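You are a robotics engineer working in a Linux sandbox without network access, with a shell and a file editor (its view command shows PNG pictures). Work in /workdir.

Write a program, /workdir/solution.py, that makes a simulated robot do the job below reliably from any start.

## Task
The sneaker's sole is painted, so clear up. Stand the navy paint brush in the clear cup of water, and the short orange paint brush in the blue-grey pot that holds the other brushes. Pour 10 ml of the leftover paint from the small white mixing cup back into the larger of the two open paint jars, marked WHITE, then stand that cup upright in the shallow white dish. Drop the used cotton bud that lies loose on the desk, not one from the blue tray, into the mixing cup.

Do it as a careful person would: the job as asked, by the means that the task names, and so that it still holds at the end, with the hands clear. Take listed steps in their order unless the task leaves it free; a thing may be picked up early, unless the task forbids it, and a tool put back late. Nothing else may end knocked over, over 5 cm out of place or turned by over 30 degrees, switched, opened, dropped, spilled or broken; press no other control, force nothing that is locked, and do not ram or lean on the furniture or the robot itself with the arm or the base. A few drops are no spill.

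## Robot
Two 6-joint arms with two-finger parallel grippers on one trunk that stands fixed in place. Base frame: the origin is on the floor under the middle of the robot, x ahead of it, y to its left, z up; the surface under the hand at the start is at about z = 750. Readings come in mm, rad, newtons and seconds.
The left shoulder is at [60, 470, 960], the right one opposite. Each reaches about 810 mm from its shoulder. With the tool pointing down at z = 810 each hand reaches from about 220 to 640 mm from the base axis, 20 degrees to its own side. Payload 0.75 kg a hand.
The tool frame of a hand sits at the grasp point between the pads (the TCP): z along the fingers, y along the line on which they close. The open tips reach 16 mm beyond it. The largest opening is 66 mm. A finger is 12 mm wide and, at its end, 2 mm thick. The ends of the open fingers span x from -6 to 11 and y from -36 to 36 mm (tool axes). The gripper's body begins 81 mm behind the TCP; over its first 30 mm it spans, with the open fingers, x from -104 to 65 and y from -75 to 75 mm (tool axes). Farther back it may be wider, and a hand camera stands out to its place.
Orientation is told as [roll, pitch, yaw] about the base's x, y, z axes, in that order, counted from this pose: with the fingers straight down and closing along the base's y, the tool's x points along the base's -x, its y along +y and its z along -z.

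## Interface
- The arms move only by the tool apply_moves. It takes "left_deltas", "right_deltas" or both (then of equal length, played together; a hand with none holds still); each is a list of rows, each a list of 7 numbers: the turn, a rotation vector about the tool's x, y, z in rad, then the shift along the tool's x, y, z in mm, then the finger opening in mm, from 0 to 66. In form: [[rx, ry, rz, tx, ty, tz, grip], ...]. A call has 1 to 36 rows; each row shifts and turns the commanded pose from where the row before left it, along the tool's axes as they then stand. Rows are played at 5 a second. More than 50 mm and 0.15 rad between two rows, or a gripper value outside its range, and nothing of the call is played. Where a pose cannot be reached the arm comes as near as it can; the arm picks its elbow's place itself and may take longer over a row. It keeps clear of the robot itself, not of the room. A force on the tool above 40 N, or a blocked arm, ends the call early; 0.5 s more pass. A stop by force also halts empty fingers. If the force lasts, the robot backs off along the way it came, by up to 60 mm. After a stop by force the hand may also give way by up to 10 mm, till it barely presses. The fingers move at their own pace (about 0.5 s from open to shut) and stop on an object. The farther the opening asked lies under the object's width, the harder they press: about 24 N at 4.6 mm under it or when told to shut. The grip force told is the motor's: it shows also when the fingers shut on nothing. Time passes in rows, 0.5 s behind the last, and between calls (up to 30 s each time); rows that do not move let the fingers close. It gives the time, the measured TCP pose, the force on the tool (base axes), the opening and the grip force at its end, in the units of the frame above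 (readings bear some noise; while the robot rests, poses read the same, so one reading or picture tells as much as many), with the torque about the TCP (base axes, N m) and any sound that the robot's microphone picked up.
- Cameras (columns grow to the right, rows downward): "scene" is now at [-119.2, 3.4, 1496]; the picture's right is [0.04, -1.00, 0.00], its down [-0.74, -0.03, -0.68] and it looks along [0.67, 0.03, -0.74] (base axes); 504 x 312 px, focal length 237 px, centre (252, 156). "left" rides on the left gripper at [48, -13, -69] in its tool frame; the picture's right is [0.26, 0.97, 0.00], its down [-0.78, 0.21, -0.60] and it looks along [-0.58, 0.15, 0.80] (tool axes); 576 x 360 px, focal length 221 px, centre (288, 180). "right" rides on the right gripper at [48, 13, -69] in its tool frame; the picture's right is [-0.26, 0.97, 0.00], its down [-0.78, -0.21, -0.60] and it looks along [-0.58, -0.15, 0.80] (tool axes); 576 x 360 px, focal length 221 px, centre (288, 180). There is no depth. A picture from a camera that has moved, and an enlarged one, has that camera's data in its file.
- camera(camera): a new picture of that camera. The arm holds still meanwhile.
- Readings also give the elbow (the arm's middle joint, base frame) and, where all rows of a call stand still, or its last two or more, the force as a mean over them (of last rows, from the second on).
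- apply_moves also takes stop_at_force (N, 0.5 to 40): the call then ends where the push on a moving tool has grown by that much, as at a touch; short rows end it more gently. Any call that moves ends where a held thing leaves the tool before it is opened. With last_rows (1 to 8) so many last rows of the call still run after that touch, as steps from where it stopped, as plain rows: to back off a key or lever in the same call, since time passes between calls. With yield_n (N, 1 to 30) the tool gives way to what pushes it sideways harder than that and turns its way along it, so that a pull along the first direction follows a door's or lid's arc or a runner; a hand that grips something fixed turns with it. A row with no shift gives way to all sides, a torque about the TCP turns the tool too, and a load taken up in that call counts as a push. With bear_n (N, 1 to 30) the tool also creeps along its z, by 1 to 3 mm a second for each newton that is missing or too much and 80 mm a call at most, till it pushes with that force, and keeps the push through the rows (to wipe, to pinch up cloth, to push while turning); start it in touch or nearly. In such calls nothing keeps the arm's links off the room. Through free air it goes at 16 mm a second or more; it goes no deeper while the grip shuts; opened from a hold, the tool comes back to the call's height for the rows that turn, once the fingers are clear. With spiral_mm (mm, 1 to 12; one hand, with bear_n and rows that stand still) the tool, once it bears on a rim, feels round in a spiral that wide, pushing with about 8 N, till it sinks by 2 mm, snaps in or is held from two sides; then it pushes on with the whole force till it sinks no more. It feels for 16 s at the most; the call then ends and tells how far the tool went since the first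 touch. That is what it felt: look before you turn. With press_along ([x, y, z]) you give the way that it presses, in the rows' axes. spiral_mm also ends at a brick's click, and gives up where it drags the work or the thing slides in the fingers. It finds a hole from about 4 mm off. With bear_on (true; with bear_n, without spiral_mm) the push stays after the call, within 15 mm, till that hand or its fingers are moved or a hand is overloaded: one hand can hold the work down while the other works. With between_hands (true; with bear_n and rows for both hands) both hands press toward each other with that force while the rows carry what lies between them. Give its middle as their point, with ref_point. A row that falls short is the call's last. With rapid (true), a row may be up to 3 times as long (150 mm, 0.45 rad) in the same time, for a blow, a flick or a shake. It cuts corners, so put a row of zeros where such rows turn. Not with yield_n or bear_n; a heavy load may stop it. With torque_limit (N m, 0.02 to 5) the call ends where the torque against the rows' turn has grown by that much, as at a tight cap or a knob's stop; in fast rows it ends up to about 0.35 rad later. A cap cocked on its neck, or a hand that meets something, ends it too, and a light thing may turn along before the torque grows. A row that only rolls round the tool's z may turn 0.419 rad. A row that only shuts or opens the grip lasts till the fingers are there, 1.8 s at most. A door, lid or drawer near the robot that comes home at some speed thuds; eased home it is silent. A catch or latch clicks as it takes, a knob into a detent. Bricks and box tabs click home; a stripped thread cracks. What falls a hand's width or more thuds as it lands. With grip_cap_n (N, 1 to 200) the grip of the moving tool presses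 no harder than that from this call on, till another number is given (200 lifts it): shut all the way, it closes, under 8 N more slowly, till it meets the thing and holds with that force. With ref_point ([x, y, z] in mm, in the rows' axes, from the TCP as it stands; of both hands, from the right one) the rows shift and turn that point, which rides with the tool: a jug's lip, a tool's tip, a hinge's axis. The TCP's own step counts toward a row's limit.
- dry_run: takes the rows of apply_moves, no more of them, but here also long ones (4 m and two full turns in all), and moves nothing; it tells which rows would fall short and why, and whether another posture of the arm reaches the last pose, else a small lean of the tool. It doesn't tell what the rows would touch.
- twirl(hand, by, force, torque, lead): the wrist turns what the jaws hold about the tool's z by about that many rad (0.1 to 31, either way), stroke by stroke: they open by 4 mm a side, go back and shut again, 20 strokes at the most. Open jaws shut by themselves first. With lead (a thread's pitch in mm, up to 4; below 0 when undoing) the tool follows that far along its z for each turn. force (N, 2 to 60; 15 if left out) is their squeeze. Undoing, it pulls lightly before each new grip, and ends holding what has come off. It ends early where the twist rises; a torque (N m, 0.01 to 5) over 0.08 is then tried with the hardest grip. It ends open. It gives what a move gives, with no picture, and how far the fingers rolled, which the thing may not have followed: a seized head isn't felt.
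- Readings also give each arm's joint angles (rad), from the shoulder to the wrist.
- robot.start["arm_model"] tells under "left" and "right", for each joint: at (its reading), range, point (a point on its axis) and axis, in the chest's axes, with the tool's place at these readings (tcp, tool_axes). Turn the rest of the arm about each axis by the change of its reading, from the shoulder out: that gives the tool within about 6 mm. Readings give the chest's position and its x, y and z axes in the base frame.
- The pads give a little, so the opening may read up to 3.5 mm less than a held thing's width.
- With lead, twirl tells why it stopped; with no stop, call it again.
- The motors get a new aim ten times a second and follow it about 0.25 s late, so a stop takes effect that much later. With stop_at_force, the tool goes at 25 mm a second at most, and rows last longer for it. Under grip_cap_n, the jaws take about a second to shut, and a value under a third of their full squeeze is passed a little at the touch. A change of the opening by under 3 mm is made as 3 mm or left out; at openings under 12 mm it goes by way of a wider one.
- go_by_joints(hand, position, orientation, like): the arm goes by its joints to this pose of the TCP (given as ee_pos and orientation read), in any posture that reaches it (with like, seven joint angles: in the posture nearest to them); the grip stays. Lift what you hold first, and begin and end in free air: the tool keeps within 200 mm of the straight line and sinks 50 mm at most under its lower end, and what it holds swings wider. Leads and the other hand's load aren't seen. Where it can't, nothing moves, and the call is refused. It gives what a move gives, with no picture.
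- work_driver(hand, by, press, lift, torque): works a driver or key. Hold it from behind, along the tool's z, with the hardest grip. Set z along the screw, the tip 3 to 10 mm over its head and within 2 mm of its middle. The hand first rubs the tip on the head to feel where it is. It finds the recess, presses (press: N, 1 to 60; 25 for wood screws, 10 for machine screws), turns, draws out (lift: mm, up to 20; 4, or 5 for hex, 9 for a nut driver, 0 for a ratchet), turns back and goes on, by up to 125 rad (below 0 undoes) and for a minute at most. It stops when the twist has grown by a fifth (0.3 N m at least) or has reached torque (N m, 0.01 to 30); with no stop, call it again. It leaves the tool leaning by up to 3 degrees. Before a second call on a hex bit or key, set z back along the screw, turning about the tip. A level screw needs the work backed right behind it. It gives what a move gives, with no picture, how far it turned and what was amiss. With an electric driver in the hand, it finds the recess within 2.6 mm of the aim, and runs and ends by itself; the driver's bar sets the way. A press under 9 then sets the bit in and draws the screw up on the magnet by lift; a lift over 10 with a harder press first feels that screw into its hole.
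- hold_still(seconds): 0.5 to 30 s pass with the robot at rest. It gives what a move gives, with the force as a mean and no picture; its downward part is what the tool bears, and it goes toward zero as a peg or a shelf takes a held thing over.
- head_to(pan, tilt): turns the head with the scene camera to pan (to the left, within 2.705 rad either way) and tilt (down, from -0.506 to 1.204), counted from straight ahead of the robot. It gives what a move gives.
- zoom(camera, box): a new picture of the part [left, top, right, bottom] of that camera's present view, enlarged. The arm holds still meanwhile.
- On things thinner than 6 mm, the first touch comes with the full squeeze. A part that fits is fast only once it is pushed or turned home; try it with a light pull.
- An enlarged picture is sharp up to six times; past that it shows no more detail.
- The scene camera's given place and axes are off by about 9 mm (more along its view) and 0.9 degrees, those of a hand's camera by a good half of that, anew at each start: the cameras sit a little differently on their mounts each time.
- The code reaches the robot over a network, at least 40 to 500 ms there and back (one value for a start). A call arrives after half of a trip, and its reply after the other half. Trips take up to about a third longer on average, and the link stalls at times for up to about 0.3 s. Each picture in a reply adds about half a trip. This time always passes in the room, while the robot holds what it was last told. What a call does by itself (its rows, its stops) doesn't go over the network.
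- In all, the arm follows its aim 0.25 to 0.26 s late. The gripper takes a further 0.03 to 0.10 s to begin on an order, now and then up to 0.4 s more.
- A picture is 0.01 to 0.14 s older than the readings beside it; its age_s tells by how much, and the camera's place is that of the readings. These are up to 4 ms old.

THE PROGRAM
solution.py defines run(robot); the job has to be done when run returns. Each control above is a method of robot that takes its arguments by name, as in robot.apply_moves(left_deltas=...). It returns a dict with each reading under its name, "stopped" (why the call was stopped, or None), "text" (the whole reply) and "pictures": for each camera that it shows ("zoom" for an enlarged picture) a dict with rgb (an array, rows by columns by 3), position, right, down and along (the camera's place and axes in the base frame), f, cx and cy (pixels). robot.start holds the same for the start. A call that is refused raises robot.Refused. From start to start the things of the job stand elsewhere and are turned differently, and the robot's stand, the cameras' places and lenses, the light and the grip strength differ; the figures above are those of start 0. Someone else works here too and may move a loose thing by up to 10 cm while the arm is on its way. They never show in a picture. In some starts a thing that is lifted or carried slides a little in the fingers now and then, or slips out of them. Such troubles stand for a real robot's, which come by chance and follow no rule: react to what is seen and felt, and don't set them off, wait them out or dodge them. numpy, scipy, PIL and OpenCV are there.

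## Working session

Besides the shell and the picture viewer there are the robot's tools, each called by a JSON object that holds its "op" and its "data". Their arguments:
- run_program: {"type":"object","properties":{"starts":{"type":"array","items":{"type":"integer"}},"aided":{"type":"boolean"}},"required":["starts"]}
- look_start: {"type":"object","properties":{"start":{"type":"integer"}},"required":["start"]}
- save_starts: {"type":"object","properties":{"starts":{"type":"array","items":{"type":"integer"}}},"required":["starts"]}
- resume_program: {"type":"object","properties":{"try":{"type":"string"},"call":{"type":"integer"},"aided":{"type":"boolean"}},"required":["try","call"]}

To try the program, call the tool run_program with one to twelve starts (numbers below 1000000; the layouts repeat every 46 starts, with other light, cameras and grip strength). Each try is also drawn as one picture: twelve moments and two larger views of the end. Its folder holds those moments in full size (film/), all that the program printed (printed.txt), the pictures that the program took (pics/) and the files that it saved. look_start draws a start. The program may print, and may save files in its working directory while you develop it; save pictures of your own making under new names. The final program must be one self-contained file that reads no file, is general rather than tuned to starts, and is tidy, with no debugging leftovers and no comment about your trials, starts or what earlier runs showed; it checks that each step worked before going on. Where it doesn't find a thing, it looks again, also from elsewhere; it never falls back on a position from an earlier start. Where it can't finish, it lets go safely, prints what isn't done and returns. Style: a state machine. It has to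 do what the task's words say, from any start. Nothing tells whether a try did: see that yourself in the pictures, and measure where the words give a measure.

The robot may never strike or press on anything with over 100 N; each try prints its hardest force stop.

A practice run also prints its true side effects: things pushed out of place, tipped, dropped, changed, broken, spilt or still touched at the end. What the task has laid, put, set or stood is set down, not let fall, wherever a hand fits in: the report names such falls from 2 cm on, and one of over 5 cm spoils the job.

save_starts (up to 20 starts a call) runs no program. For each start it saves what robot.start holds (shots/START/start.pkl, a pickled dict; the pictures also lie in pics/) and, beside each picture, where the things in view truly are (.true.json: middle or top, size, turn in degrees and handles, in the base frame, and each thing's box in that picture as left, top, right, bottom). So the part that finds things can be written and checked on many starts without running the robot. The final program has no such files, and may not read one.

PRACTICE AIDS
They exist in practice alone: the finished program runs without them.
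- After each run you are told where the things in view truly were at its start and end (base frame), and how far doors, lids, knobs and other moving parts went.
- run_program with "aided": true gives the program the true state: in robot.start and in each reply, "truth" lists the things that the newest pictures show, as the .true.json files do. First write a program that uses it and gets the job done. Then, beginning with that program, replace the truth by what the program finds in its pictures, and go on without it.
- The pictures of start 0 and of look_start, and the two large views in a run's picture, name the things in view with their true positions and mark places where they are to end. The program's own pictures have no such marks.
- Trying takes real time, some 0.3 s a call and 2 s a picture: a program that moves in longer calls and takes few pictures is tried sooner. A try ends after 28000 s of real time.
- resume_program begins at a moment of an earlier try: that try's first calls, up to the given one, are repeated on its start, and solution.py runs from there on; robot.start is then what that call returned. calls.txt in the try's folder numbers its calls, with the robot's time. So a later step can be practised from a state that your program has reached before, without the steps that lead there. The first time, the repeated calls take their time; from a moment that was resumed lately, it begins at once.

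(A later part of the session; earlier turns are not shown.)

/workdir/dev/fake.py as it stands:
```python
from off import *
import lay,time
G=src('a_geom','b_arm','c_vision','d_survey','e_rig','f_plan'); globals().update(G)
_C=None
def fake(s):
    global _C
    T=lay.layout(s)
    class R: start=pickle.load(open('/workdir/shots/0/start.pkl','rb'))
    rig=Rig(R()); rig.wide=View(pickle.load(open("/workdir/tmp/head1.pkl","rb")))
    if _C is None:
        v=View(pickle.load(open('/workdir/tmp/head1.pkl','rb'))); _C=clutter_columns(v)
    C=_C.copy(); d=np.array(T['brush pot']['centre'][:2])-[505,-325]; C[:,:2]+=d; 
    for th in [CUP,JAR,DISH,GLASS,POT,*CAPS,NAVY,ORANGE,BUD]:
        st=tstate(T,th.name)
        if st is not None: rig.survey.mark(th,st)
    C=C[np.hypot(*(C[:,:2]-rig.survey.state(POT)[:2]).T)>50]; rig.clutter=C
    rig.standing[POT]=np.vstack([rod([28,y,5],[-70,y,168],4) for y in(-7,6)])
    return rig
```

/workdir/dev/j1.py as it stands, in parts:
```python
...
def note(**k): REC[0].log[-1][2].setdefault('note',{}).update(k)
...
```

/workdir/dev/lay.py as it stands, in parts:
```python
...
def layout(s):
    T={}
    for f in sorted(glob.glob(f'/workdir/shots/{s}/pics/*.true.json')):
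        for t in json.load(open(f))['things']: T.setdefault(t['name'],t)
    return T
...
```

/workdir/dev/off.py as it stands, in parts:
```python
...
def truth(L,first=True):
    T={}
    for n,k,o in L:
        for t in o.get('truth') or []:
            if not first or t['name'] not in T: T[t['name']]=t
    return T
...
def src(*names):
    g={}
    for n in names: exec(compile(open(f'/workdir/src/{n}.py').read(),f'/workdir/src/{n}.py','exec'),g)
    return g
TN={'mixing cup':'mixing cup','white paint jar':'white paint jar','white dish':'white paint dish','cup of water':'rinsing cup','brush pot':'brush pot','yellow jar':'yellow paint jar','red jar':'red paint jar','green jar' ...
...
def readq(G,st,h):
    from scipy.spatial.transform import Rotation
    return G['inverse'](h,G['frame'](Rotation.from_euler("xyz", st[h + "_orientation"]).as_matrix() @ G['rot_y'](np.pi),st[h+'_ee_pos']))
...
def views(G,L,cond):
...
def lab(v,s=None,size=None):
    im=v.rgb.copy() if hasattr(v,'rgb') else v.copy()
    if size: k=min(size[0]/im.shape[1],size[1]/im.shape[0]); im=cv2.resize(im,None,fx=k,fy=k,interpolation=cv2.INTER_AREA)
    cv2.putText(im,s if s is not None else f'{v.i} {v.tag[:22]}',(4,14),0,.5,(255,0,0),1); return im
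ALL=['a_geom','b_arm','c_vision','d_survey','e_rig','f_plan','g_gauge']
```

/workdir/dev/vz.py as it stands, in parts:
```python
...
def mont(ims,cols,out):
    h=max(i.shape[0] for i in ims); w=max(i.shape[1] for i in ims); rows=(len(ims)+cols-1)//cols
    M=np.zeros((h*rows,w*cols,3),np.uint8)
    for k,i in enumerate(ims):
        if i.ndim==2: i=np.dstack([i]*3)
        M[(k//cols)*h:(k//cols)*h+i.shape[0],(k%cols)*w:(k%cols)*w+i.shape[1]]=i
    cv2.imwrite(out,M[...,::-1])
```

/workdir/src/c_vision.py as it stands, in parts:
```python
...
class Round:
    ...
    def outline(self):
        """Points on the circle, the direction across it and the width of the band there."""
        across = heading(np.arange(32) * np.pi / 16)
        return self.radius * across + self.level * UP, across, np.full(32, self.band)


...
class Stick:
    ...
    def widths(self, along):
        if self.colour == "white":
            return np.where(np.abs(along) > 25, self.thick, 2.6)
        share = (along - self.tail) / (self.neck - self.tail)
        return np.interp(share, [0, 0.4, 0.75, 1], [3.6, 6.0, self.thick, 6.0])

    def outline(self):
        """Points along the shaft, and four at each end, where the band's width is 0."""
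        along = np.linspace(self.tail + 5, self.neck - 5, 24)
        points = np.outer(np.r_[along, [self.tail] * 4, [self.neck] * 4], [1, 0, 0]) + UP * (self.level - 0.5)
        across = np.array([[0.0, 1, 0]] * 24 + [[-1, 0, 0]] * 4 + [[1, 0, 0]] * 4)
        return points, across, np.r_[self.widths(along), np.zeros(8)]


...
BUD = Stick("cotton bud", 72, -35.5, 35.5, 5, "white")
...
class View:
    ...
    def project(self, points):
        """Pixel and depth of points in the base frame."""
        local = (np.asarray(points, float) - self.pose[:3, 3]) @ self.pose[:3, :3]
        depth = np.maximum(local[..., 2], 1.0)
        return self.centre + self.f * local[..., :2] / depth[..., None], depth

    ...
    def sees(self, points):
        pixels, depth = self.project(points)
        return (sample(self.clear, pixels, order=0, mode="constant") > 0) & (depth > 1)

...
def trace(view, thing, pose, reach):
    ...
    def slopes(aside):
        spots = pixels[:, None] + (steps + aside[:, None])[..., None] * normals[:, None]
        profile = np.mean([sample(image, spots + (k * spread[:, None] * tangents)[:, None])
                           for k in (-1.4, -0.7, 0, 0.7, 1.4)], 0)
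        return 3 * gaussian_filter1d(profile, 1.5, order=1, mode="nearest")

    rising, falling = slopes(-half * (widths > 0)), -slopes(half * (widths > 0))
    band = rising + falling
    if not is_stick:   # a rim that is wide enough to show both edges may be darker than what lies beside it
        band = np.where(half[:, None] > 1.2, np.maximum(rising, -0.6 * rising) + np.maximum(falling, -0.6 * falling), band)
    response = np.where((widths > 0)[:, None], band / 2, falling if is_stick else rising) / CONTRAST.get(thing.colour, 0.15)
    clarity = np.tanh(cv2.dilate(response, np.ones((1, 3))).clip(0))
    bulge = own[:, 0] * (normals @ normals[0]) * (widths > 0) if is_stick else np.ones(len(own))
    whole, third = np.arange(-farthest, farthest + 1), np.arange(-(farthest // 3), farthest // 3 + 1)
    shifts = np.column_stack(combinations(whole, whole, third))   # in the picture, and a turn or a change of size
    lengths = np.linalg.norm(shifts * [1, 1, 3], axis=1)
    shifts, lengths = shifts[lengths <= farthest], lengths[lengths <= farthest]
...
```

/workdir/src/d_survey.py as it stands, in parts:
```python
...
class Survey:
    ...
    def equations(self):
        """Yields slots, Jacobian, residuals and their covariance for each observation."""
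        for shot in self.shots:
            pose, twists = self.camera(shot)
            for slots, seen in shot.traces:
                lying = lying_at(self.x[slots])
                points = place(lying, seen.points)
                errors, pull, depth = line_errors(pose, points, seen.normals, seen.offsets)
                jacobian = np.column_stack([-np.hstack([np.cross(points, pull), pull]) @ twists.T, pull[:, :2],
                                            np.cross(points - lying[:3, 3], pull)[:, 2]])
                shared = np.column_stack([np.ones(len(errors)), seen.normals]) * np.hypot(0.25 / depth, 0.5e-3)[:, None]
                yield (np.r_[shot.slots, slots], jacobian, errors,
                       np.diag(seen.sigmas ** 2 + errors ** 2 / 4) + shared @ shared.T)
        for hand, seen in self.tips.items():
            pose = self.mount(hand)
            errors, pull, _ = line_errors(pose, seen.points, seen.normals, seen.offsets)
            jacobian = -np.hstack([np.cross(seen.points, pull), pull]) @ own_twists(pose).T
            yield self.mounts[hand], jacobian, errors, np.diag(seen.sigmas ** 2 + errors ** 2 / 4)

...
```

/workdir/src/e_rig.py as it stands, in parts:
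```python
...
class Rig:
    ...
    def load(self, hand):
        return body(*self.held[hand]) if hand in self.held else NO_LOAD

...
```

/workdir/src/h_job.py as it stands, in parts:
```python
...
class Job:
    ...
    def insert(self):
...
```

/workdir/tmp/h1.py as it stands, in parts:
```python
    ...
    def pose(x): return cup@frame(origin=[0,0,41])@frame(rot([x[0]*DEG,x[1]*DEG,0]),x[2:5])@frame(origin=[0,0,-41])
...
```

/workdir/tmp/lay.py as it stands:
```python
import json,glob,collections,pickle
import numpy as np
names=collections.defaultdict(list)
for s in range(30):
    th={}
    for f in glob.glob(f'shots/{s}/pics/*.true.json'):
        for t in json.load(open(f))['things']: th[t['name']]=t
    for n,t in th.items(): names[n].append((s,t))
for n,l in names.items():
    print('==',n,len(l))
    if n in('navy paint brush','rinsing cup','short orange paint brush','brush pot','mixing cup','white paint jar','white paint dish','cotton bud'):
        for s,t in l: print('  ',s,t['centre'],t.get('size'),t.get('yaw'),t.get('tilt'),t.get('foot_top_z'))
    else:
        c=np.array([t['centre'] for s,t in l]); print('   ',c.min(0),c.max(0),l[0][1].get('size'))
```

```bash
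cd /workdir && cat > tmp/w2.py <<'E'
from off import *
from lay import layout
for r in ('020_start9','020_start3','020_start7'):
    T=truth(load(r)); p=np.array(T['brush pot']['centre'][:2])
    print(r,p,'; '.join('%s %s %s %s'%(n,np.int_(t['centre'][:2]-p+[505,-225]),np.int_(t['size']),t.get('yaw')) for n,t in T.items() if 'size' in t and t['centre'][2]>750 and t['size'][2]>30 and t['centre'][0]-p[0]+505<900 and n not in TN.values()) if r[-1]=='9' else (T['white sneaker']['centre'][:2]-p+[505,-225],T['white sneaker']['yaw']))
t=T['white sneaker']; c0=np.array(t['centre'][:2])-p
a=np.radians(t['yaw']); R=np.array([[np.cos(a),np.sin(a)],[-np.sin(a),np.cos(a)]])
rows=[]
for s in range(30):
    T=layout(s); c=c0+T['brush pot']['centre'][:2]
    def d(p): return np.linalg.norm(np.maximum(np.abs(R@(np.array(p[:2])-c))-np.array(t['size'][:2])/2,0))
    rows.append([d(T[v]['centre']) if v in T else 999 for k,v in TN.items() if k not in('yellow jar','red jar','green jar')])
print([k for k in TN if k not in('yellow jar','red jar','green jar')]); print(np.sort(rows,0)[:4].round())
E
./py tmp/w2.py; ./py dev/lay.py 2>/dev/null | head -30
```

```text
020_start9 [ 455. -325.] wax dauber [ 492 -142] [32 32 70] -180.0; brown sneaker [ 630 -335] [285 102 103] -176.0; small spray bottle [530 770] [ 99  52 225] -150.0; black paint jar [486 422] [42 42 42] -90.0; green paint jar [610 378] [42 42 42] -90.0; left sunflower sneaker [689 500] [285 102 103] -172.0; shoe brush [630 650] [95 36 34] -175.0
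 0 391,-273,79   296,21,166    490,-2   505,-225 343,189  439,181  314,403  514,84,-163 L595 R716 g89
 1 385,-324,97   287,-37,-86   460,-56  505,-325 391,81   320,89   262,199  556,-80,34 L740 R630 g98
 2 303,-379,-15  324,-217,-22  457,-94  505,-275 335,107  318,179  328,353  561,17,-10 L675 R698 g152
 3 281,-258,-51  260,-68,58    500,-85  505,-275 355,145  402,233  255,275  565,29,105 L670 R709 g131
 4 294,-228,-91  259,-158,-92  477,-119 505,-325 405,-4   440,96   371,257  573,-67,132 L742 R652 g109
 5 371,-282,-1   372,-69,85    488,-12  505,-225 252,189  454,267  360,398  466,126,-107 L532 R721 g139
 6 297,-205,112  286,-47,-161  496,-62  505,-275 426,59   353,127  237,323  -        
 7 269,-318,-39  233,-121,94   452,-55  455,-275 356,-63  268,81   341,289  408,58,131 L539 R632 g121
 8 278,-353,-140 231,-196,109  456,-113 505,-325 242,-55  352,152  295,342  548,-5,-158 L681 R674 g141
 9 282,-379,40   242,-5,0      446,-163 455,-325 250,-107 401,167  241,124  459,-72,145 L673 R563 g91
10 295,-434,87   308,-222,-36  432,-173 455,-325 388,-78  360,68   269,165  519,-16,57 L668 R645 g179
11 337,-198,132  290,-33,113   588,75   555,-175 428,30   483,273  387,239  590,165,17 L611 R827 g90
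12 342,-373,115  343,-69,-120  480,-115 505,-325 238,-61  317,63   238,220  549,-91,112 L744 R618 g73
13 357,-349,-59  260,-174,-95  479,-150 505,-325 264,-35  368,114  290,115  490,-81,-11 L698 R579 g69
14 248,-185,-59  322,-8,-81    455,-64  505,-225 419,71   382,160  402,409  535,26,74 L650 R686 g120
15 279,-247,-103 289,-81,167   477,-164 505,-325 286,12   446,118  243,166  565,26,13 L672 R707 g209
16 268,-363,-36  314,-138,85   496,-113 505,-275 443,-29  391,118  275,369  467,50,-148 L584 R660 g165
17 258,-220,93   369,-42,-156  497,6    505,-225 371,89   445,173  373,328  499,78,10 L588 R702 g72
18 328,-138,-120 462,8,90      539,-103 555,-275 289,124  496,201  281,301  -        
19 301,-312,-180 343,-180,-144 475,-1   505,-225 408,130  357,311  335,425  553,83,-152 L626 R740 g114
20 418,-284,75   408,-95,60    535,58   555,-175 401,32   447,319  298,341  555,151,-8 L588 R794 g95
21 378,-335,-74  284,-196,74   480,-129 505,-325 246,8    419,138  282,196  555,7,161 L677 R687 g155
22 301,-348,-20  293,-191,96   484,-113 505,-325 250,-50  313,77   352,327  523,2,28  L658 R661 g121
23 246,-268,-64  265,-115,-18  444,-60  455,-275 314,67   396,52   299,273  543,-32,-94 L696 R652 g102
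24 313,-309,-134 377,-90,119   472,-175 505,-325 364,37   408,173  353,269  -        
25 327,-90,-64   337,53,165    526,67   555,-175 340,170  419,218  347,305  -        
26 333,-220,-46  255,-77,-149  455,-50  505,-225 257,192  450,254  353,157  520,60,132 L616 R701 g127
27 301,-298,129  302,20,-169   408,-65  455,-225 287,138  360,266  298,421  432,95,71 L528 R676 g161
28 351,-165,-164 341,-85,174   569,9    505,-225 431,-13  398,249  237,188  487,62,-151 L590 R682 g97
29 272,-350,151  374,-154,33   496,-163 505,-325 416,-35  338,81   345,327  -        Traceback (most recent call last):
  File "/workdir/tmp/w2.py", line 5, in <module>
    print(r,p,'; '.join('%s %s %s %s'%(n,np.int_(t['centre'][:2]-p+[505,-225]),np.int_(t['size']),t.get('yaw')) for n,t in T.items() if 'size' in t and t['centre'][2]>750 and t['size'][2]>30 and t['centre'][0]-p[0]+505<900 and n not in TN.values()) if r[-1]=='9' else (T['white sneaker']['centre'][:2]-p+[505,-225],T['white sneaker']['yaw']))
                                                                                                                                                                                                                                                                             ~^^^^^^^^^^^^^^^^^
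KeyError: 'white sneaker'
```

```bash
cd /workdir && for r in 020_start7 020_start8 020_start3; do echo $r; grep -B4 "does not show" runs/$r/dbg.txt; done; cat > tmp/w3.py <<'E'
from off import *
import re
G=src(*ALL)
ims=[]
for r in ('020_start7','020_start8','020_start3'):
    L=load(r)
    V=views(G,L,lambda tag,n,k: tag.startswith('pick') and tag.endswith('look/picture'))
    for v in V:
        nxt=L[v.i+1][2].get('tag','')
        if nxt.startswith(('recover','look_over')):
            name={'bud':'cotton bud','navy':'navy brush'}[v.tag.split(':')[1].split('/')[0]]
            th=G['BUD'] if 'bud' in name else G['NAVY']
            st=v.note['marks'][name]; im=v.rgb.copy()
            for u in v.project(G['place'](G['lying_at'](st),th.outline()[0]))[0]: cv2.circle(im,tuple(np.int_(u)),1,(255,0,0),-1)
            print(r,v.i,st,v.truth.get(TN[name],{}).get('centre'),v.truth.get(TN[name],{}).get('yaw'))
            ims.append(lab(im,f'{r} {v.i}'))
mont(ims,2,'tmp/b.png')
E
./py tmp/w3.py
```

```text
020_start7
== pick:bud t=504 call 311
   MOVED 312 cotton bud [345.0, 109.0, 752.0] [329.0, 128.0, 752.0] t 514.4
   MOVED 313 cotton bud [329.0, 128.0, 752.0] [303.0, 157.0, 752.0] t 515.6
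   look l 0mm *bud 0.20/0.9 +0 [0. 0.]
   !! Trouble('the cotton bud does not show where it was')
--
   buds 0.86[305. 157.]
   grasp left  tilt 0 bank 0 skew 0 -1
== pick:bud t=534 call 326
   look l 1mm *bud 0.69/1.0 +1 [0. 0.]
   !! Trouble('the cotton bud does not show where it was')
020_start8
   grasp right  tilt -30 bank 0 skew 15 1
== pick:navy t=137 call 85
   MOVED 86 navy paint brush [278.0, -353.0, 753.0] [286.0, -435.0, 753.0] t 142.3
   look r 0mm *navy 0.05/1.0 +0 [ 0. -0.]
   !! Trouble('the navy brush does not show where it was')
--
   look l 1mm *bud 0.80/1.0 +1 [-2.3 12.8]
   grasp left  tilt 0 bank 0 skew 0 -1
== pick:bud t=530 call 351
   look l 1mm *bud 0.69/1.0 +1 [0. 0.]
   !! Trouble('the cotton bud does not show where it was')
020_start3
== pick:navy t=139 call 87
   MOVED 90 navy paint brush [281.0, -258.0, 753.0] [282.0, -294.0, 753.0] t 151.3
   MOVED 91 navy paint brush [282.0, -294.0, 753.0] [284.0, -345.0, 753.0] t 152.3
   look r 1mm *navy 0.03/0.7 +1 [ 0.1 -0.4]
   !! Trouble('the navy brush does not show where it was')
020_start7 313 [350.   105.     1.57] [303.0, 157.0, 752.0] 91.0
020_start7 329 [305.14 157.47   1.61] [303.0, 157.0, 752.0] 91.0
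020_start8 88 [ 277.67 -354.93    3.84] [286.0, -435.0, 753.0] -114.0
020_start8 353 [287.68  82.76   2.12] [294.0, 70.0, 752.0] -60.0
020_start3 91 [ 287.03 -256.63    5.39] [284.0, -345.0, 753.0] -65.0
```

View /workdir/tmp/b.png

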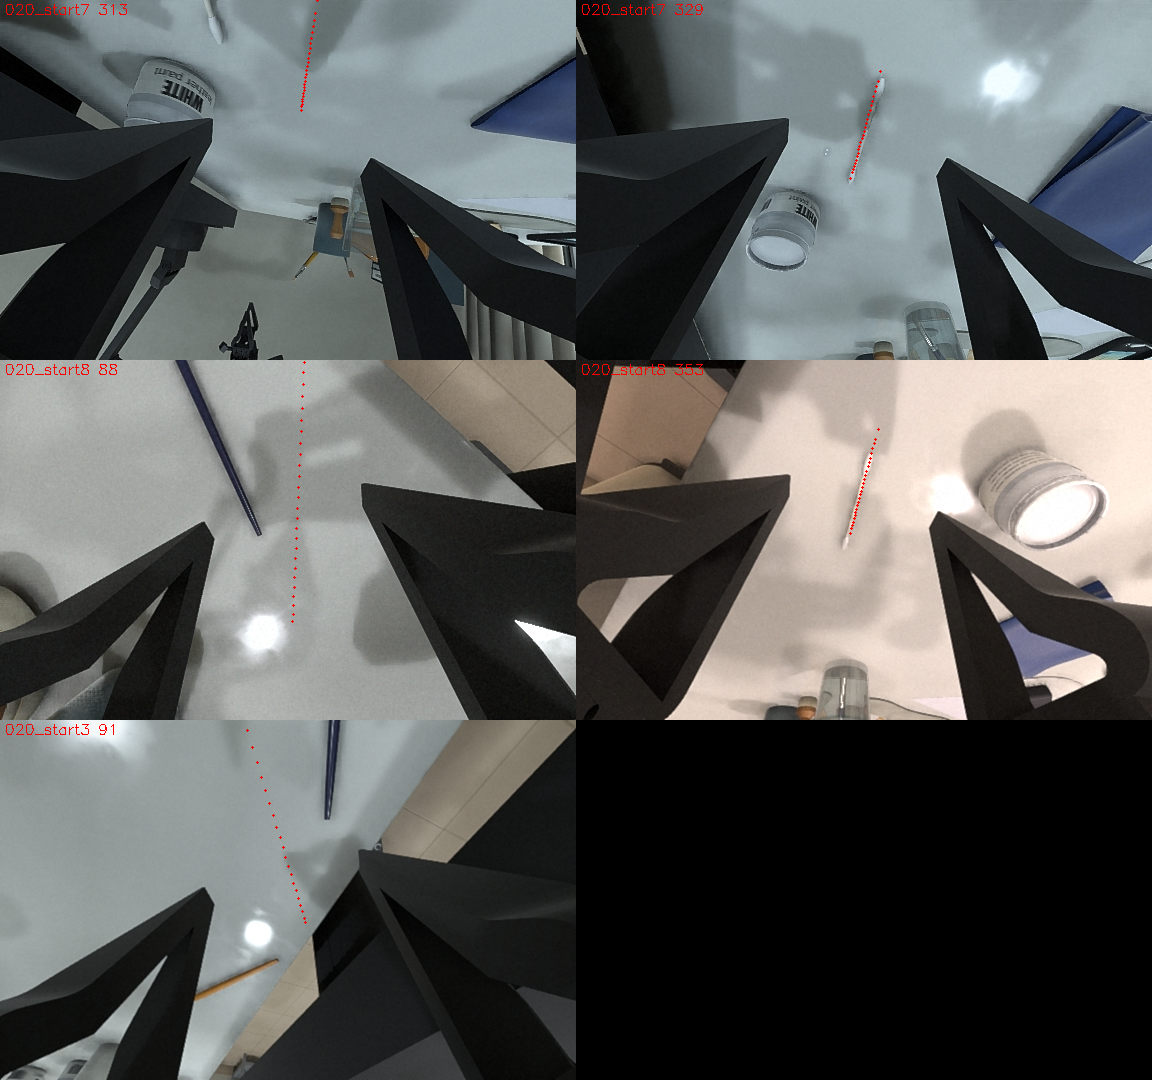

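```bash
cd /workdir && cat > tmp/w4.py <<'E'
from off import *
import os,pickle
G=src(*ALL)
out=[]
for r in sorted(os.listdir('runs')):
    if int(r[:3])<14 or not os.path.exists(f'runs/{r}/log.pkl'): continue
    L=load(r); T={}
    tr={}
    for i,(n,k,o) in enumerate(L):
        for t in o.get('truth') or []:
            if t['name']=='cotton bud' and t['centre'][0]<700: T=t
        tr[i]=T
    for v in views(G,L,lambda tag,n,k: tag.startswith(('pick:bud','search')) and '/look' in tag):
        t=tr[v.i]
        if not t or not hasattr(v,'clear') or 'clear' not in v.note: continue
        st=np.r_[t['centre'][:2],np.radians(t['yaw'])]
        if not v.sees(np.r_[st[:2],752][None]).all() or np.linalg.norm(v.pose[:3,3]-np.r_[st[:2],750])>300: continue
        out.append(dict(r=r,i=v.i,tag=v.tag,zoom=v.zoom,rgb=v.rgb,f=v.f,centre=v.centre,pose=v.pose,clear=v.clear,st=st,mark=v.note['marks'].get('cotton bud')))
pickle.dump(out,open('tmp/budlooks.pkl','wb')); print(len(out))
E
./py tmp/w4.py; cat > tmp/w5.py <<'E'
from off import *
import pickle
G=src(*ALL); BUD=G['BUD']
def mk(d):
    v=G['View'](dict(rgb=d['rgb'],f=d['f'],cx=d['centre'][0],cy=d['centre'][1],right=d['pose'][:3,0],down=d['pose'][:3,1],along=d['pose'][:3,2],position=d['pose'][:3,3])); v.clear=d['clear']; return v
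if __name__=='__main__':
  for d in pickle.load(open('tmp/budlooks.pkl','rb')):
    if d['tag'].startswith('search') and not d['zoom']: continue
    v=mk(d); st=d['st']; R=G['rot_z'](st[2])[:2,:2]
    F=G['find_bud'](v,G['Area'](st[:2],(25,25)))
    s=G['trace'](v,BUD,G['lying_at'](st),8.)
    print(d['r'],d['i'],d['tag'][:6],'find',['%.2f %s'%(c,((x[:2]-st[:2])@R).round(0)) for c,x in F[:1]],'trace %.2f/%.1f sh %.1f ends %d'%(s.quality,s.shown,s.shift,(abs(s.points[:,0])>35).sum()),'mark',((d['mark'][:2]-st[:2])@R).round(0) if d['mark'] is not None else '')
E
./py tmp/w5.py
```

```text
146
014_start0 46 search find ['0.92 [4. 7.]'] trace 0.76/1.0 sh 7.8 ends 0 mark 
014_start0 264 search find [] trace 0.96/0.6 sh 5.8 ends 4 mark [4. 7.]
014_start0 298 search find ['0.86 [5. 4.]'] trace 0.85/1.0 sh 5.0 ends 4 mark [4. 7.]
014_start0 316 search find ['0.80 [5. 5.]'] trace 0.89/1.0 sh 6.5 ends 4 mark [4. 7.]
014_start0 326 search find ['0.79 [4. 3.]'] trace 0.72/1.0 sh 6.6 ends 4 mark [4. 7.]
014_start0 342 search find ['0.88 [5. 3.]'] trace 0.81/1.0 sh 4.9 ends 4 mark [4. 7.]
014_start0 405 pick:b find ['0.92 [4. 6.]'] trace 0.78/1.0 sh 7.3 ends 4 mark [5. 5.]
014_start1 48 search find ['0.89 [-1. -3.]'] trace 0.81/1.0 sh 3.4 ends 4 mark 
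014_start1 209 pick:b find ['0.86 [-7. -7.]'] trace 0.86/1.0 sh 5.5 ends 4 mark [-5. -6.]
014_start1 235 search find ['0.89 [ 3. -2.]'] trace 0.97/1.0 sh 1.6 ends 8 mark 
014_start1 238 pick:b find ['0.92 [-6. -3.]'] trace 0.94/1.0 sh 3.0 ends 8 mark [-5. -2.]
014_start2 46 search find ['0.92 [-1.  2.]'] trace 0.99/1.0 sh 0.5 ends 8 mark 
014_start2 214 pick:b find ['0.92 [1. 0.]'] trace 0.98/1.0 sh 4.0 ends 4 mark [ 2. -1.]
014_start4 44 search find ['0.90 [ 3. -4.]'] trace 0.88/1.0 sh 6.3 ends 8 mark 
014_start4 210 search find ['0.67 [ 6. -6.]'] trace 0.81/1.0 sh 7.4 ends 4 mark 
014_start4 214 search find ['0.71 [ 4. -6.]'] trace 0.81/1.0 sh 6.7 ends 4 mark 
014_start4 226 search find ['0.90 [ 3. -6.]'] trace 0.77/1.0 sh 7.8 ends 0 mark 
014_start4 238 search find ['0.81 [ 3. -6.]'] trace 0.83/1.0 sh 7.2 ends 0 mark 
014_start4 250 search find ['0.84 [ 3. -7.]'] trace 0.82/1.0 sh 7.4 ends 4 mark 
014_start4 262 search find [] trace 0.87/1.0 sh 5.5 ends 4 mark 
014_start4 266 search find [] trace 0.90/1.0 sh 5.1 ends 4 mark 
014_start4 278 search find [] trace 0.86/0.8 sh 7.4 ends 0 mark 
014_start4 282 search find ['0.74 [ 3. -3.]'] trace 0.90/1.0 sh 7.1 ends 4 mark 
014_start4 294 search find ['0.76 [ 4. -3.]'] trace 0.90/1.0 sh 4.1 ends 4 mark 
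014_start5 46 search find ['0.92 [-6. -1.]'] trace 0.95/1.0 sh 3.4 ends 8 mark 
014_start5 202 pick:b find ['0.67 [-2. -3.]'] trace 0.81/1.0 sh 7.9 ends 4 mark [-2. -3.]
014_start6 46 search find ['0.91 [-3. -4.]'] trace 0.93/1.0 sh 5.1 ends 8 mark 
014_start6 202 pick:b find [] trace 0.93/1.0 sh 5.0 ends 8 mark [-5. -1.]
019_start0 46 search find ['0.92 [3. 8.]'] trace 0.80/1.0 sh 7.9 ends 4 mark 
019_start0 238 pick:b find ['0.94 [0. 5.]'] trace 0.85/1.0 sh 8.0 ends 4 mark [-0.  6.]
019_start12 52 search find [] trace 0.98/0.6 sh 3.2 ends 4 mark 
019_start12 58 search find ['0.81 [ 2. -1.]'] trace 0.84/1.0 sh 3.2 ends 4 mark 
019_start12 231 pick:b find ['0.94 [ 6. -2.]'] trace 0.84/1.0 sh 7.2 ends 4 mark [ 7. 15.]
019_start12 243 search find ['0.94 [ 6. -1.]'] trace 0.88/1.0 sh 7.4 ends 4 mark 
019_start12 246 pick:b find ['0.51 [6. 5.]'] trace 0.86/1.0 sh 6.9 ends 0 mark [ 5. -4.]
019_start12 277 search find ['0.94 [ 7. -2.]'] trace 0.88/1.0 sh 8.0 ends 4 mark 
019_start12 284 pick:b find ['0.83 [ 3. -3.]'] trace 0.95/1.0 sh 6.3 ends 0 mark [ 2. -3.]
019_start3 46 search find ['0.91 [-2.  3.]'] trace 0.84/1.0 sh 2.0 ends 4 mark 
019_start3 241 pick:b find [] trace 0.80/1.0 sh 7.9 ends 4 mark [-11.  -4.]
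019_start4 44 search find ['0.92 [ 2. -4.]'] trace 0.85/1.0 sh 7.9 ends 4 mark 
019_start4 205 pick:b find ['0.81 [ 4. -6.]'] trace 0.83/1.0 sh 7.9 ends 4 mark [ 6. -6.]
019_start6 46 search find ['0.93 [-3. -4.]'] trace 0.89/1.0 sh 7.4 ends 8 mark 
019_start6 231 pick:b find ['0.71 [-3. -4.]'] trace 0.75/1.0 sh 7.4 ends 8 mark [-20.  -4.]
019_start7 46 search find ['0.92 [-1.  0.]'] trace 0.99/1.0 sh 1.0 ends 8 mark 
019_start7 261 search find ['0.90 [-3.  1.]'] trace 0.97/1.0 sh 2.0 ends 8 mark [-1.  0.]
019_start7 287 search find ['0.85 [-1.  1.]'] trace 0.79/1.0 sh 3.7 ends 4 mark [-1.  0.]
019_start7 371 search find ['0.76 [-1.  2.]'] trace 0.94/1.0 sh 0.8 ends 8 mark [-1.  0.]
019_start7 395 search find ['0.76 [-3.  1.]'] trace 0.92/1.0 sh 1.9 ends 8 mark [-1.  0.]
019_start7 412 search find [] trace 1.00/0.2 sh 0.9 ends 0 mark [-1.  0.]
019_start7 438 search find ['0.89 [1. 2.]'] trace 0.93/1.0 sh 1.7 ends 8 mark [-1.  0.]
019_start7 456 search find ['0.92 [-0.  1.]'] trace 0.98/1.0 sh 2.2 ends 8 mark [-1.  0.]
019_start7 582 search find ['0.75 [-3.  0.]'] trace 0.99/1.0 sh 1.7 ends 8 mark [-1.  0.]
019_start7 587 pick:b find [] trace 0.92/0.8 sh 5.2 ends 4 mark [-0.  3.]
019_start8 44 search find ['0.90 [-2.  7.]'] trace 0.82/1.0 sh 7.6 ends 0 mark 
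019_start8 315 search find ['0.86 [-1.  3.]'] trace 0.86/1.0 sh 7.3 ends 8 mark [-2.  7.]
019_start8 318 pick:b find ['0.71 [-5.  4.]'] trace 0.94/0.9 sh 7.5 ends 4 mark [10.  3.]
019_start8 338 search find ['0.85 [-1.  4.]'] trace 0.90/1.0 sh 7.3 ends 4 mark 
019_start8 342 pick:b find ['0.88 [-1.  3.]'] trace 0.84/1.0 sh 5.0 ends 4 mark [-1.  3.]
019_start8 368 search find ['0.91 [2. 2.]'] trace 0.93/1.0 sh 3.8 ends 8 mark 
019_start8 372 pick:b find ['0.57 [4. 6.]'] trace 0.77/1.0 sh 5.0 ends 0 mark [0. 3.]
019_start8 397 search find ['0.91 [-2.  4.]'] trace 0.83/1.0 sh 7.5 ends 4 mark 
019_start8 400 pick:b find ['0.89 [-1.  4.]'] trace 0.88/1.0 sh 4.5 ends 4 mark [-4.  2.]
019_start8 427 search find ['0.88 [-3.  4.]'] trace 0.86/1.0 sh 2.1 ends 4 mark 
019_start8 430 pick:b find ['0.88 [-1.  3.]'] trace 0.88/1.0 sh 7.8 ends 0 mark [-4.  3.]
019_start9 44 search find ['0.91 [ 6. -0.]'] trace 0.97/1.0 sh 7.6 ends 8 mark 
020_start10 84 search find ['0.92 [2. 3.]'] trace 0.87/1.0 sh 7.4 ends 4 mark 
020_start10 232 pick:b find ['0.83 [7. 3.]'] trace 0.95/0.9 sh 7.1 ends 4 mark [4. 3.]
020_start11 86 search find ['0.93 [0. 2.]'] trace 0.95/1.0 sh 1.2 ends 8 mark 
020_start11 271 pick:b find ['0.90 [3. 1.]'] trace 0.94/1.0 sh 2.6 ends 8 mark [0. 1.]
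020_start3 86 search find ['0.91 [ 2. -5.]'] trace 0.77/1.0 sh 7.6 ends 0 mark 
020_start3 293 pick:b find ['0.75 [-5. -6.]'] trace 0.93/0.8 sh 7.8 ends 4 mark [13. -6.]
020_start3 298 pick:b find ['0.90 [-0. -5.]'] trace 0.78/1.0 sh 7.6 ends 4 mark [14. -5.]
020_start7 86 search find ['0.92 [-4.  2.]'] trace 0.86/1.0 sh 7.6 ends 4 mark 
020_start7 274 pick:b find ['0.90 [-4. -0.]'] trace 0.91/1.0 sh 5.2 ends 4 mark [-13.  -1.]
020_start7 325 search find ['0.87 [ 2. -1.]'] trace 0.88/1.0 sh 4.6 ends 8 mark 
020_start7 329 pick:b find ['0.86 [-1. -3.]'] trace 0.77/1.0 sh 7.5 ends 4 mark [ 0. -2.]
020_start7 341 search find ['0.93 [ 0. -4.]'] trace 0.82/1.0 sh 4.8 ends 4 mark 
020_start7 344 pick:b find [] trace 0.84/1.0 sh 7.1 ends 4 mark [-1. -3.]
020_start8 84 search find ['0.90 [-1.  2.]'] trace 0.97/1.0 sh 1.3 ends 8 mark 
020_start8 278 pick:b find [] trace 0.99/0.7 sh 1.5 ends 4 mark [-1. -1.]
020_start8 307 search find ['0.93 [-3. -5.]'] trace 0.51/1.0 sh 7.6 ends 4 mark 
020_start8 310 pick:b find [] trace 0.57/0.7 sh 7.1 ends 4 mark [-1. -5.]
020_start8 350 pick:b find ['0.92 [1. 1.]'] trace 0.91/1.0 sh 3.1 ends 4 mark [-14.   1.]
020_start8 353 pick:b find ['0.93 [ 1. -0.]'] trace 0.93/1.0 sh 0.7 ends 4 mark [-14.   1.]
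020_start8 365 search find ['0.93 [-1. -0.]'] trace 0.91/1.0 sh 1.2 ends 8 mark 
020_start8 370 pick:b find ['0.85 [0. 1.]'] trace 0.89/1.0 sh 1.9 ends 4 mark [-1.  0.]
020_start9 84 search find ['0.54 [4. 6.]'] trace 0.87/1.0 sh 4.0 ends 4 mark 
020_start9 104 search find ['0.89 [3. 2.]'] trace 0.98/1.0 sh 2.7 ends 8 mark 
020_start9 318 pick:b find ['0.53 [-5.  3.]'] trace 0.86/0.8 sh 4.5 ends 0 mark [-0.  3.]
```

```bash
cd /workdir && cat > tmp/w6.py <<'E'
from off import *
import pickle,sys
sys.path.insert(0,'tmp')
from w5 import mk
base=open('src/c_vision.py').read()
def variant(k,slack):
    g=src('a_geom','b_arm'); s=base
    s=s.replace('''        return points, across, np.r_[self.widths(along), np.zeros(8)]''','''        return points[:24], across[:24], self.widths(along)''')
    if k: s=s.replace('''    if not is_stick:   # a rim''',f'''    if is_stick: band=np.minimum(band, {k}*np.minimum(cv2.dilate(rising,np.ones((1,5))),cv2.dilate(falling,np.ones((1,5))))+{slack})
    if not is_stick:   # a rim''')
    exec(s,g); return g
D=[d for d in pickle.load(open('tmp/budlooks.pkl','rb')) if d['tag'].startswith('pick')]
G0=src(*ALL)
REF=[]
for d in D:
    v=mk(d); F=G0['find_bud'](v,G0['Area'](d['st'][:2],(15,15)))
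    REF.append(F[0][1] if F and F[0][0]>.6 else None)
def lateral(g,v,s,st):
    # lateral offset of traced line from state st
    pts=g['place'](g['lying_at'](st),s.points); e,pull,_=G0['line_errors'](v.pose,pts,s.normals,s.offsets)
    n=g['rot_z'](st[2])[:,1]; return np.median(-e/(pull@n))
rng=np.random.default_rng(0)
for k,slack in ((0,0),(6,0.0),(4,0.01),(3,0.0)):
    g=variant(k,slack); B=g['BUD']; q=[];bad=0;fq=[]
    for d,ref in zip(D,REF):
        v=mk(d); st=d['st'] if ref is None else ref
        for off in ((0,0),(4,7),(-4,-7)):
            s2=st+np.r_[g['rot_z'](st[2])[:2,:2]@off,0.05*np.sign(off[0])]
            s=g['trace'](v,B,g['lying_at'](s2),14.)
            if s.shown>.3:
                q.append(s.quality)
                if s.clear and ref is not None and abs(lateral(g,v,s,st))>3: bad+=1
        for off in ((0,35),(0,-35),(20,50),(-20,-50),(60,0),(-60,0)):
            s2=st+np.r_[g['rot_z'](st[2])[:2,:2]@off,0]
            s=g['trace'](v,B,g['lying_at'](s2),14.)
            if s.shown>.5: fq.append(s.quality)
    print(k,slack,'true q pct',np.percentile(q,[0,3,10,50]),'wrong',bad,'of',len(q),'empty q',np.percentile(fq,[50,80,90,97,100]),len(fq))
E
./py tmp/w6.py
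```

```text
0 0 true q pct [0.71 0.82 0.88 0.98] wrong 0 of 96 empty q [0.22 0.41 0.62 0.82 0.99] 158
6 0.0 true q pct [0.46 0.55 0.74 0.89] wrong 0 of 96 empty q [0.14 0.24 0.29 0.45 0.58] 158
4 0.01 true q pct [0.45 0.55 0.74 0.89] wrong 0 of 96 empty q [0.15 0.24 0.3  0.45 0.58] 158
3 0.0 true q pct [0.44 0.52 0.73 0.87] wrong 0 of 96 empty q [0.12 0.21 0.26 0.4  0.5 ] 158
```

```bash
cd /workdir && cat > tmp/w7.py <<'E'
from off import *
import os
G=src('a_geom')
rows=[]
for r in sorted(os.listdir('runs')):
    if int(r[:3])<19: continue
    for i,(n,k,o) in enumerate(load(r)):
        if n!='apply_moves' or 'touch' in o['tag'] or 'set_grip' in o['tag']: continue
        h='left' if 'left_deltas' in k else 'right'
        q=readq(G,o,h); rows.append((np.linalg.norm(o[h+'_contact_force']),q[2],q[4],r,i,o['tag']))
F=np.array([r[:3] for r in rows])
for lo,hi in zip([0,.6,.7,.8,.9,1.,1.2,1.6,2.2,2.5],[.6,.7,.8,.9,1.,1.2,1.6,2.2,2.5,3]):
    m=(F[:,1]>=lo)&(F[:,1]<hi)
    if m.any(): print(lo,hi,m.sum(),np.percentile(F[m,0],[50,90,100]))
for r in sorted(rows,reverse=True)[:14]: print(np.round(r[:3],2),*r[3:])
E
./py tmp/w7.py; cat tmp/pl.py
```

```text
0 0.6 5 [17.16 27.43 32.15]
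0.6 0.7 22 [24.78 31.56 38.21]
0.7 0.8 50 [20.4  32.6  35.21]
0.8 0.9 58 [23.11 29.14 32.18]
0.9 1.0 74 [23.15 28.11 32.75]
1.0 1.2 177 [20.45 26.05 30.74]
1.2 1.6 314 [16.84 21.84 29.66]
1.6 2.2 524 [12.34 16.51 19.91]
2.2 2.5 146 [ 7.52 13.93 17.21]
2.5 3 15 [ 8.45 12.27 12.88]
[38.21  0.64  0.68] 020_start11 109 insert:navy
[35.76  0.65  0.7 ] 020_start11 110 insert:navy
[35.21  0.74  1.82] 020_start9 264 pour:cup
[35.12  0.78  1.23] 019_start0 241 pick:bud
[34.01  0.76  1.37] 019_start7 565 search:bud
[33.34  0.76  1.51] 019_start7 258 search:cup
[32.75  0.91  1.38] 019_start6 100 verify_stick:navy
[32.66  0.78  1.32] 019_start7 244 search:cup
[32.6   0.76  1.44] 019_start9 41 search:navy
[32.18  0.83  1.75] 019_start4 14 calibrate:navy
[32.17  0.79  1.33] 019_start7 417 search:cup
[32.15  0.59  1.09] 019_start8 374 pick:bud
[31.97  0.87  1.27] 020_start7 55 examine:navy
[31.6   0.61  0.72] 020_start11 108 insert:navy
from fake import *
def d(g): return 't%.0f b%.0f s%.0f'%(-np.degrees(np.arcsin(g.tool[2,0])),np.degrees(np.arcsin(g.tool[2,1])),np.degrees(np.arctan((g.opening-AJAR)/10)))
for s in eval(sys.argv[1]):
    rig=fake(s); P=Planner(rig); S=rig.survey; o=f'{s:2d}'; t0=time.time()
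    for ch in CHORES:
        if ch.thing not in S.marks: continue
        if ch.thing is NAVY and BUD in S.marks: P.reserve(CHORES[-1])
        for it in range(2):
            c,g=min((P.grasp(h,ch,True,True) for h in SIDE),key=lambda p:p[0])
            if c<14: break
            c0,g0=min((P.grasp(h,ch,False,True) for h in SIDE),key=lambda p:p[0])
            if g0 is None: o+=' | NONE'; g=None; break
            if c-c0<10: break
            cl,st=P.laying(g0,ch,g0.hold); o+=f' | RELAY({c:.1f}) {g0.hand[0]} {c0:.1f} {d(g0)} lay {cl:.1f}'; S.mark(ch.thing,st)
        if g is not None:
            o+=f' | {g.hand[0]} {c:.1f}'
            if isinstance(ch.thing,Stick):
                tool=P.insertion(g.hand,ch,g.hold,g.end)[1][1]; up=-g.end*(tool@g.hold)[:3,0]; az=np.arctan2(up[1],up[0]); o+=' '+d(g)+' az%.0f'%np.degrees(az)*(ch.thing is NAVY)
                if ch.thing is NAVY: rig.standing[GLASS]=rod(-25*heading(az)+5*UP,87*heading(az)+171*UP,5)
        del S.marks[ch.thing]
        if ch.thing is CUP: S.mark(CUP_IN_DISH,S.state(DISH))
    print(o,' %.0fs'%(time.time()-t0),flush=True)
```

```bash
cd /workdir && cat dev/sub.py; cat dev/fake.py; cat > tmp/w8.py <<'E'
from off import *
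G=src(*ALL); ims=[]
for r in ('020_start3','020_start10','020_start11'):
    L=load(r)
    V=views(G,L,lambda tag,n,k: n=='zoom' and tag.startswith(('examine','verify_cup')) and 'head' not in tag)
    ex=[v for v in V if v.tag.startswith('examine')]; vc=[v for v in V if v.tag.startswith('verify_cup')]
    ims+=[lab(ex[3]),lab(vc[0])]
mont(ims,2,'tmp/b.png')
E
./py tmp/w8.py; grep -h level runs/020_start{3,10,11}/dbg.txt
```

```text
def sub(p,*pairs):
    s=open(p).read()
    for a,b in pairs:
        assert s.count(a)==1,(p,a,s.count(a))
        s=s.replace(a,b)
    open(p,'w').write(s)
def between(p,a,b,new):
    s=open(p).read(); i=s.index(a); j=s.index(b,i); open(p,'w').write(s[:i]+new+s[j:])
from off import *
import lay,time
G=src('a_geom','b_arm','c_vision','d_survey','e_rig','f_plan'); globals().update(G)
_C=None
def fake(s):
    global _C
    T=lay.layout(s)
    class R: start=pickle.load(open('/workdir/shots/0/start.pkl','rb'))
    rig=Rig(R()); rig.wide=View(pickle.load(open("/workdir/tmp/head1.pkl","rb")))
    if _C is None:
        v=View(pickle.load(open('/workdir/tmp/head1.pkl','rb'))); _C=clutter_columns(v)
    C=_C.copy(); d=np.array(T['brush pot']['centre'][:2])-[505,-325]; C[:,:2]+=d; 
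    for th in [CUP,JAR,DISH,GLASS,POT,*CAPS,NAVY,ORANGE,BUD]:
        st=tstate(T,th.name)
        if st is not None: rig.survey.mark(th,st)
    C=C[np.hypot(*(C[:,:2]-rig.survey.state(POT)[:2]).T)>50]; rig.clutter=C
    rig.standing[POT]=np.vstack([rod([28,y,5],[-70,y,168],4) for y in(-7,6)])
    return rig
   level jar [ 0.27 29.6 ] [ 0.2 28.9] [ 0.4 30.8] [ 0.23 29.2 ]
   level cup [ 0.59 22.1 ] [ 0.56 22.  ] [ 0.6 22.2] [ 0.61 22.2 ]
   level jar [ 0.42 37.1 ]
   level jar [ 0.42 37.7 ]
   level jar [ 0.36 39.2 ]
   level jar [ 0.18 28.8 ] [ 0.17 28.2 ] [ 0.24 36.1 ] [ 0.24 27.8 ]
   level cup [ 0.3 20.6] [ 0.46 21.1 ] [ 0.46 22.5 ] [ 0.43 20.1 ]
   level jar [ 0.27 38.7 ]
   level jar [ 0.27 30.3 ] [ 0.32 28.2 ] [ 0.36 29.7 ] [ 0.16 30.4 ]
   level cup [ 0.56 21.3 ] [ 0.55 21.5 ] [ 0.55 21.3 ] [ 0.56 21.3 ]
   level jar [ 0.39 37.8 ]
   level jar [ 0.38 39.1 ]
```

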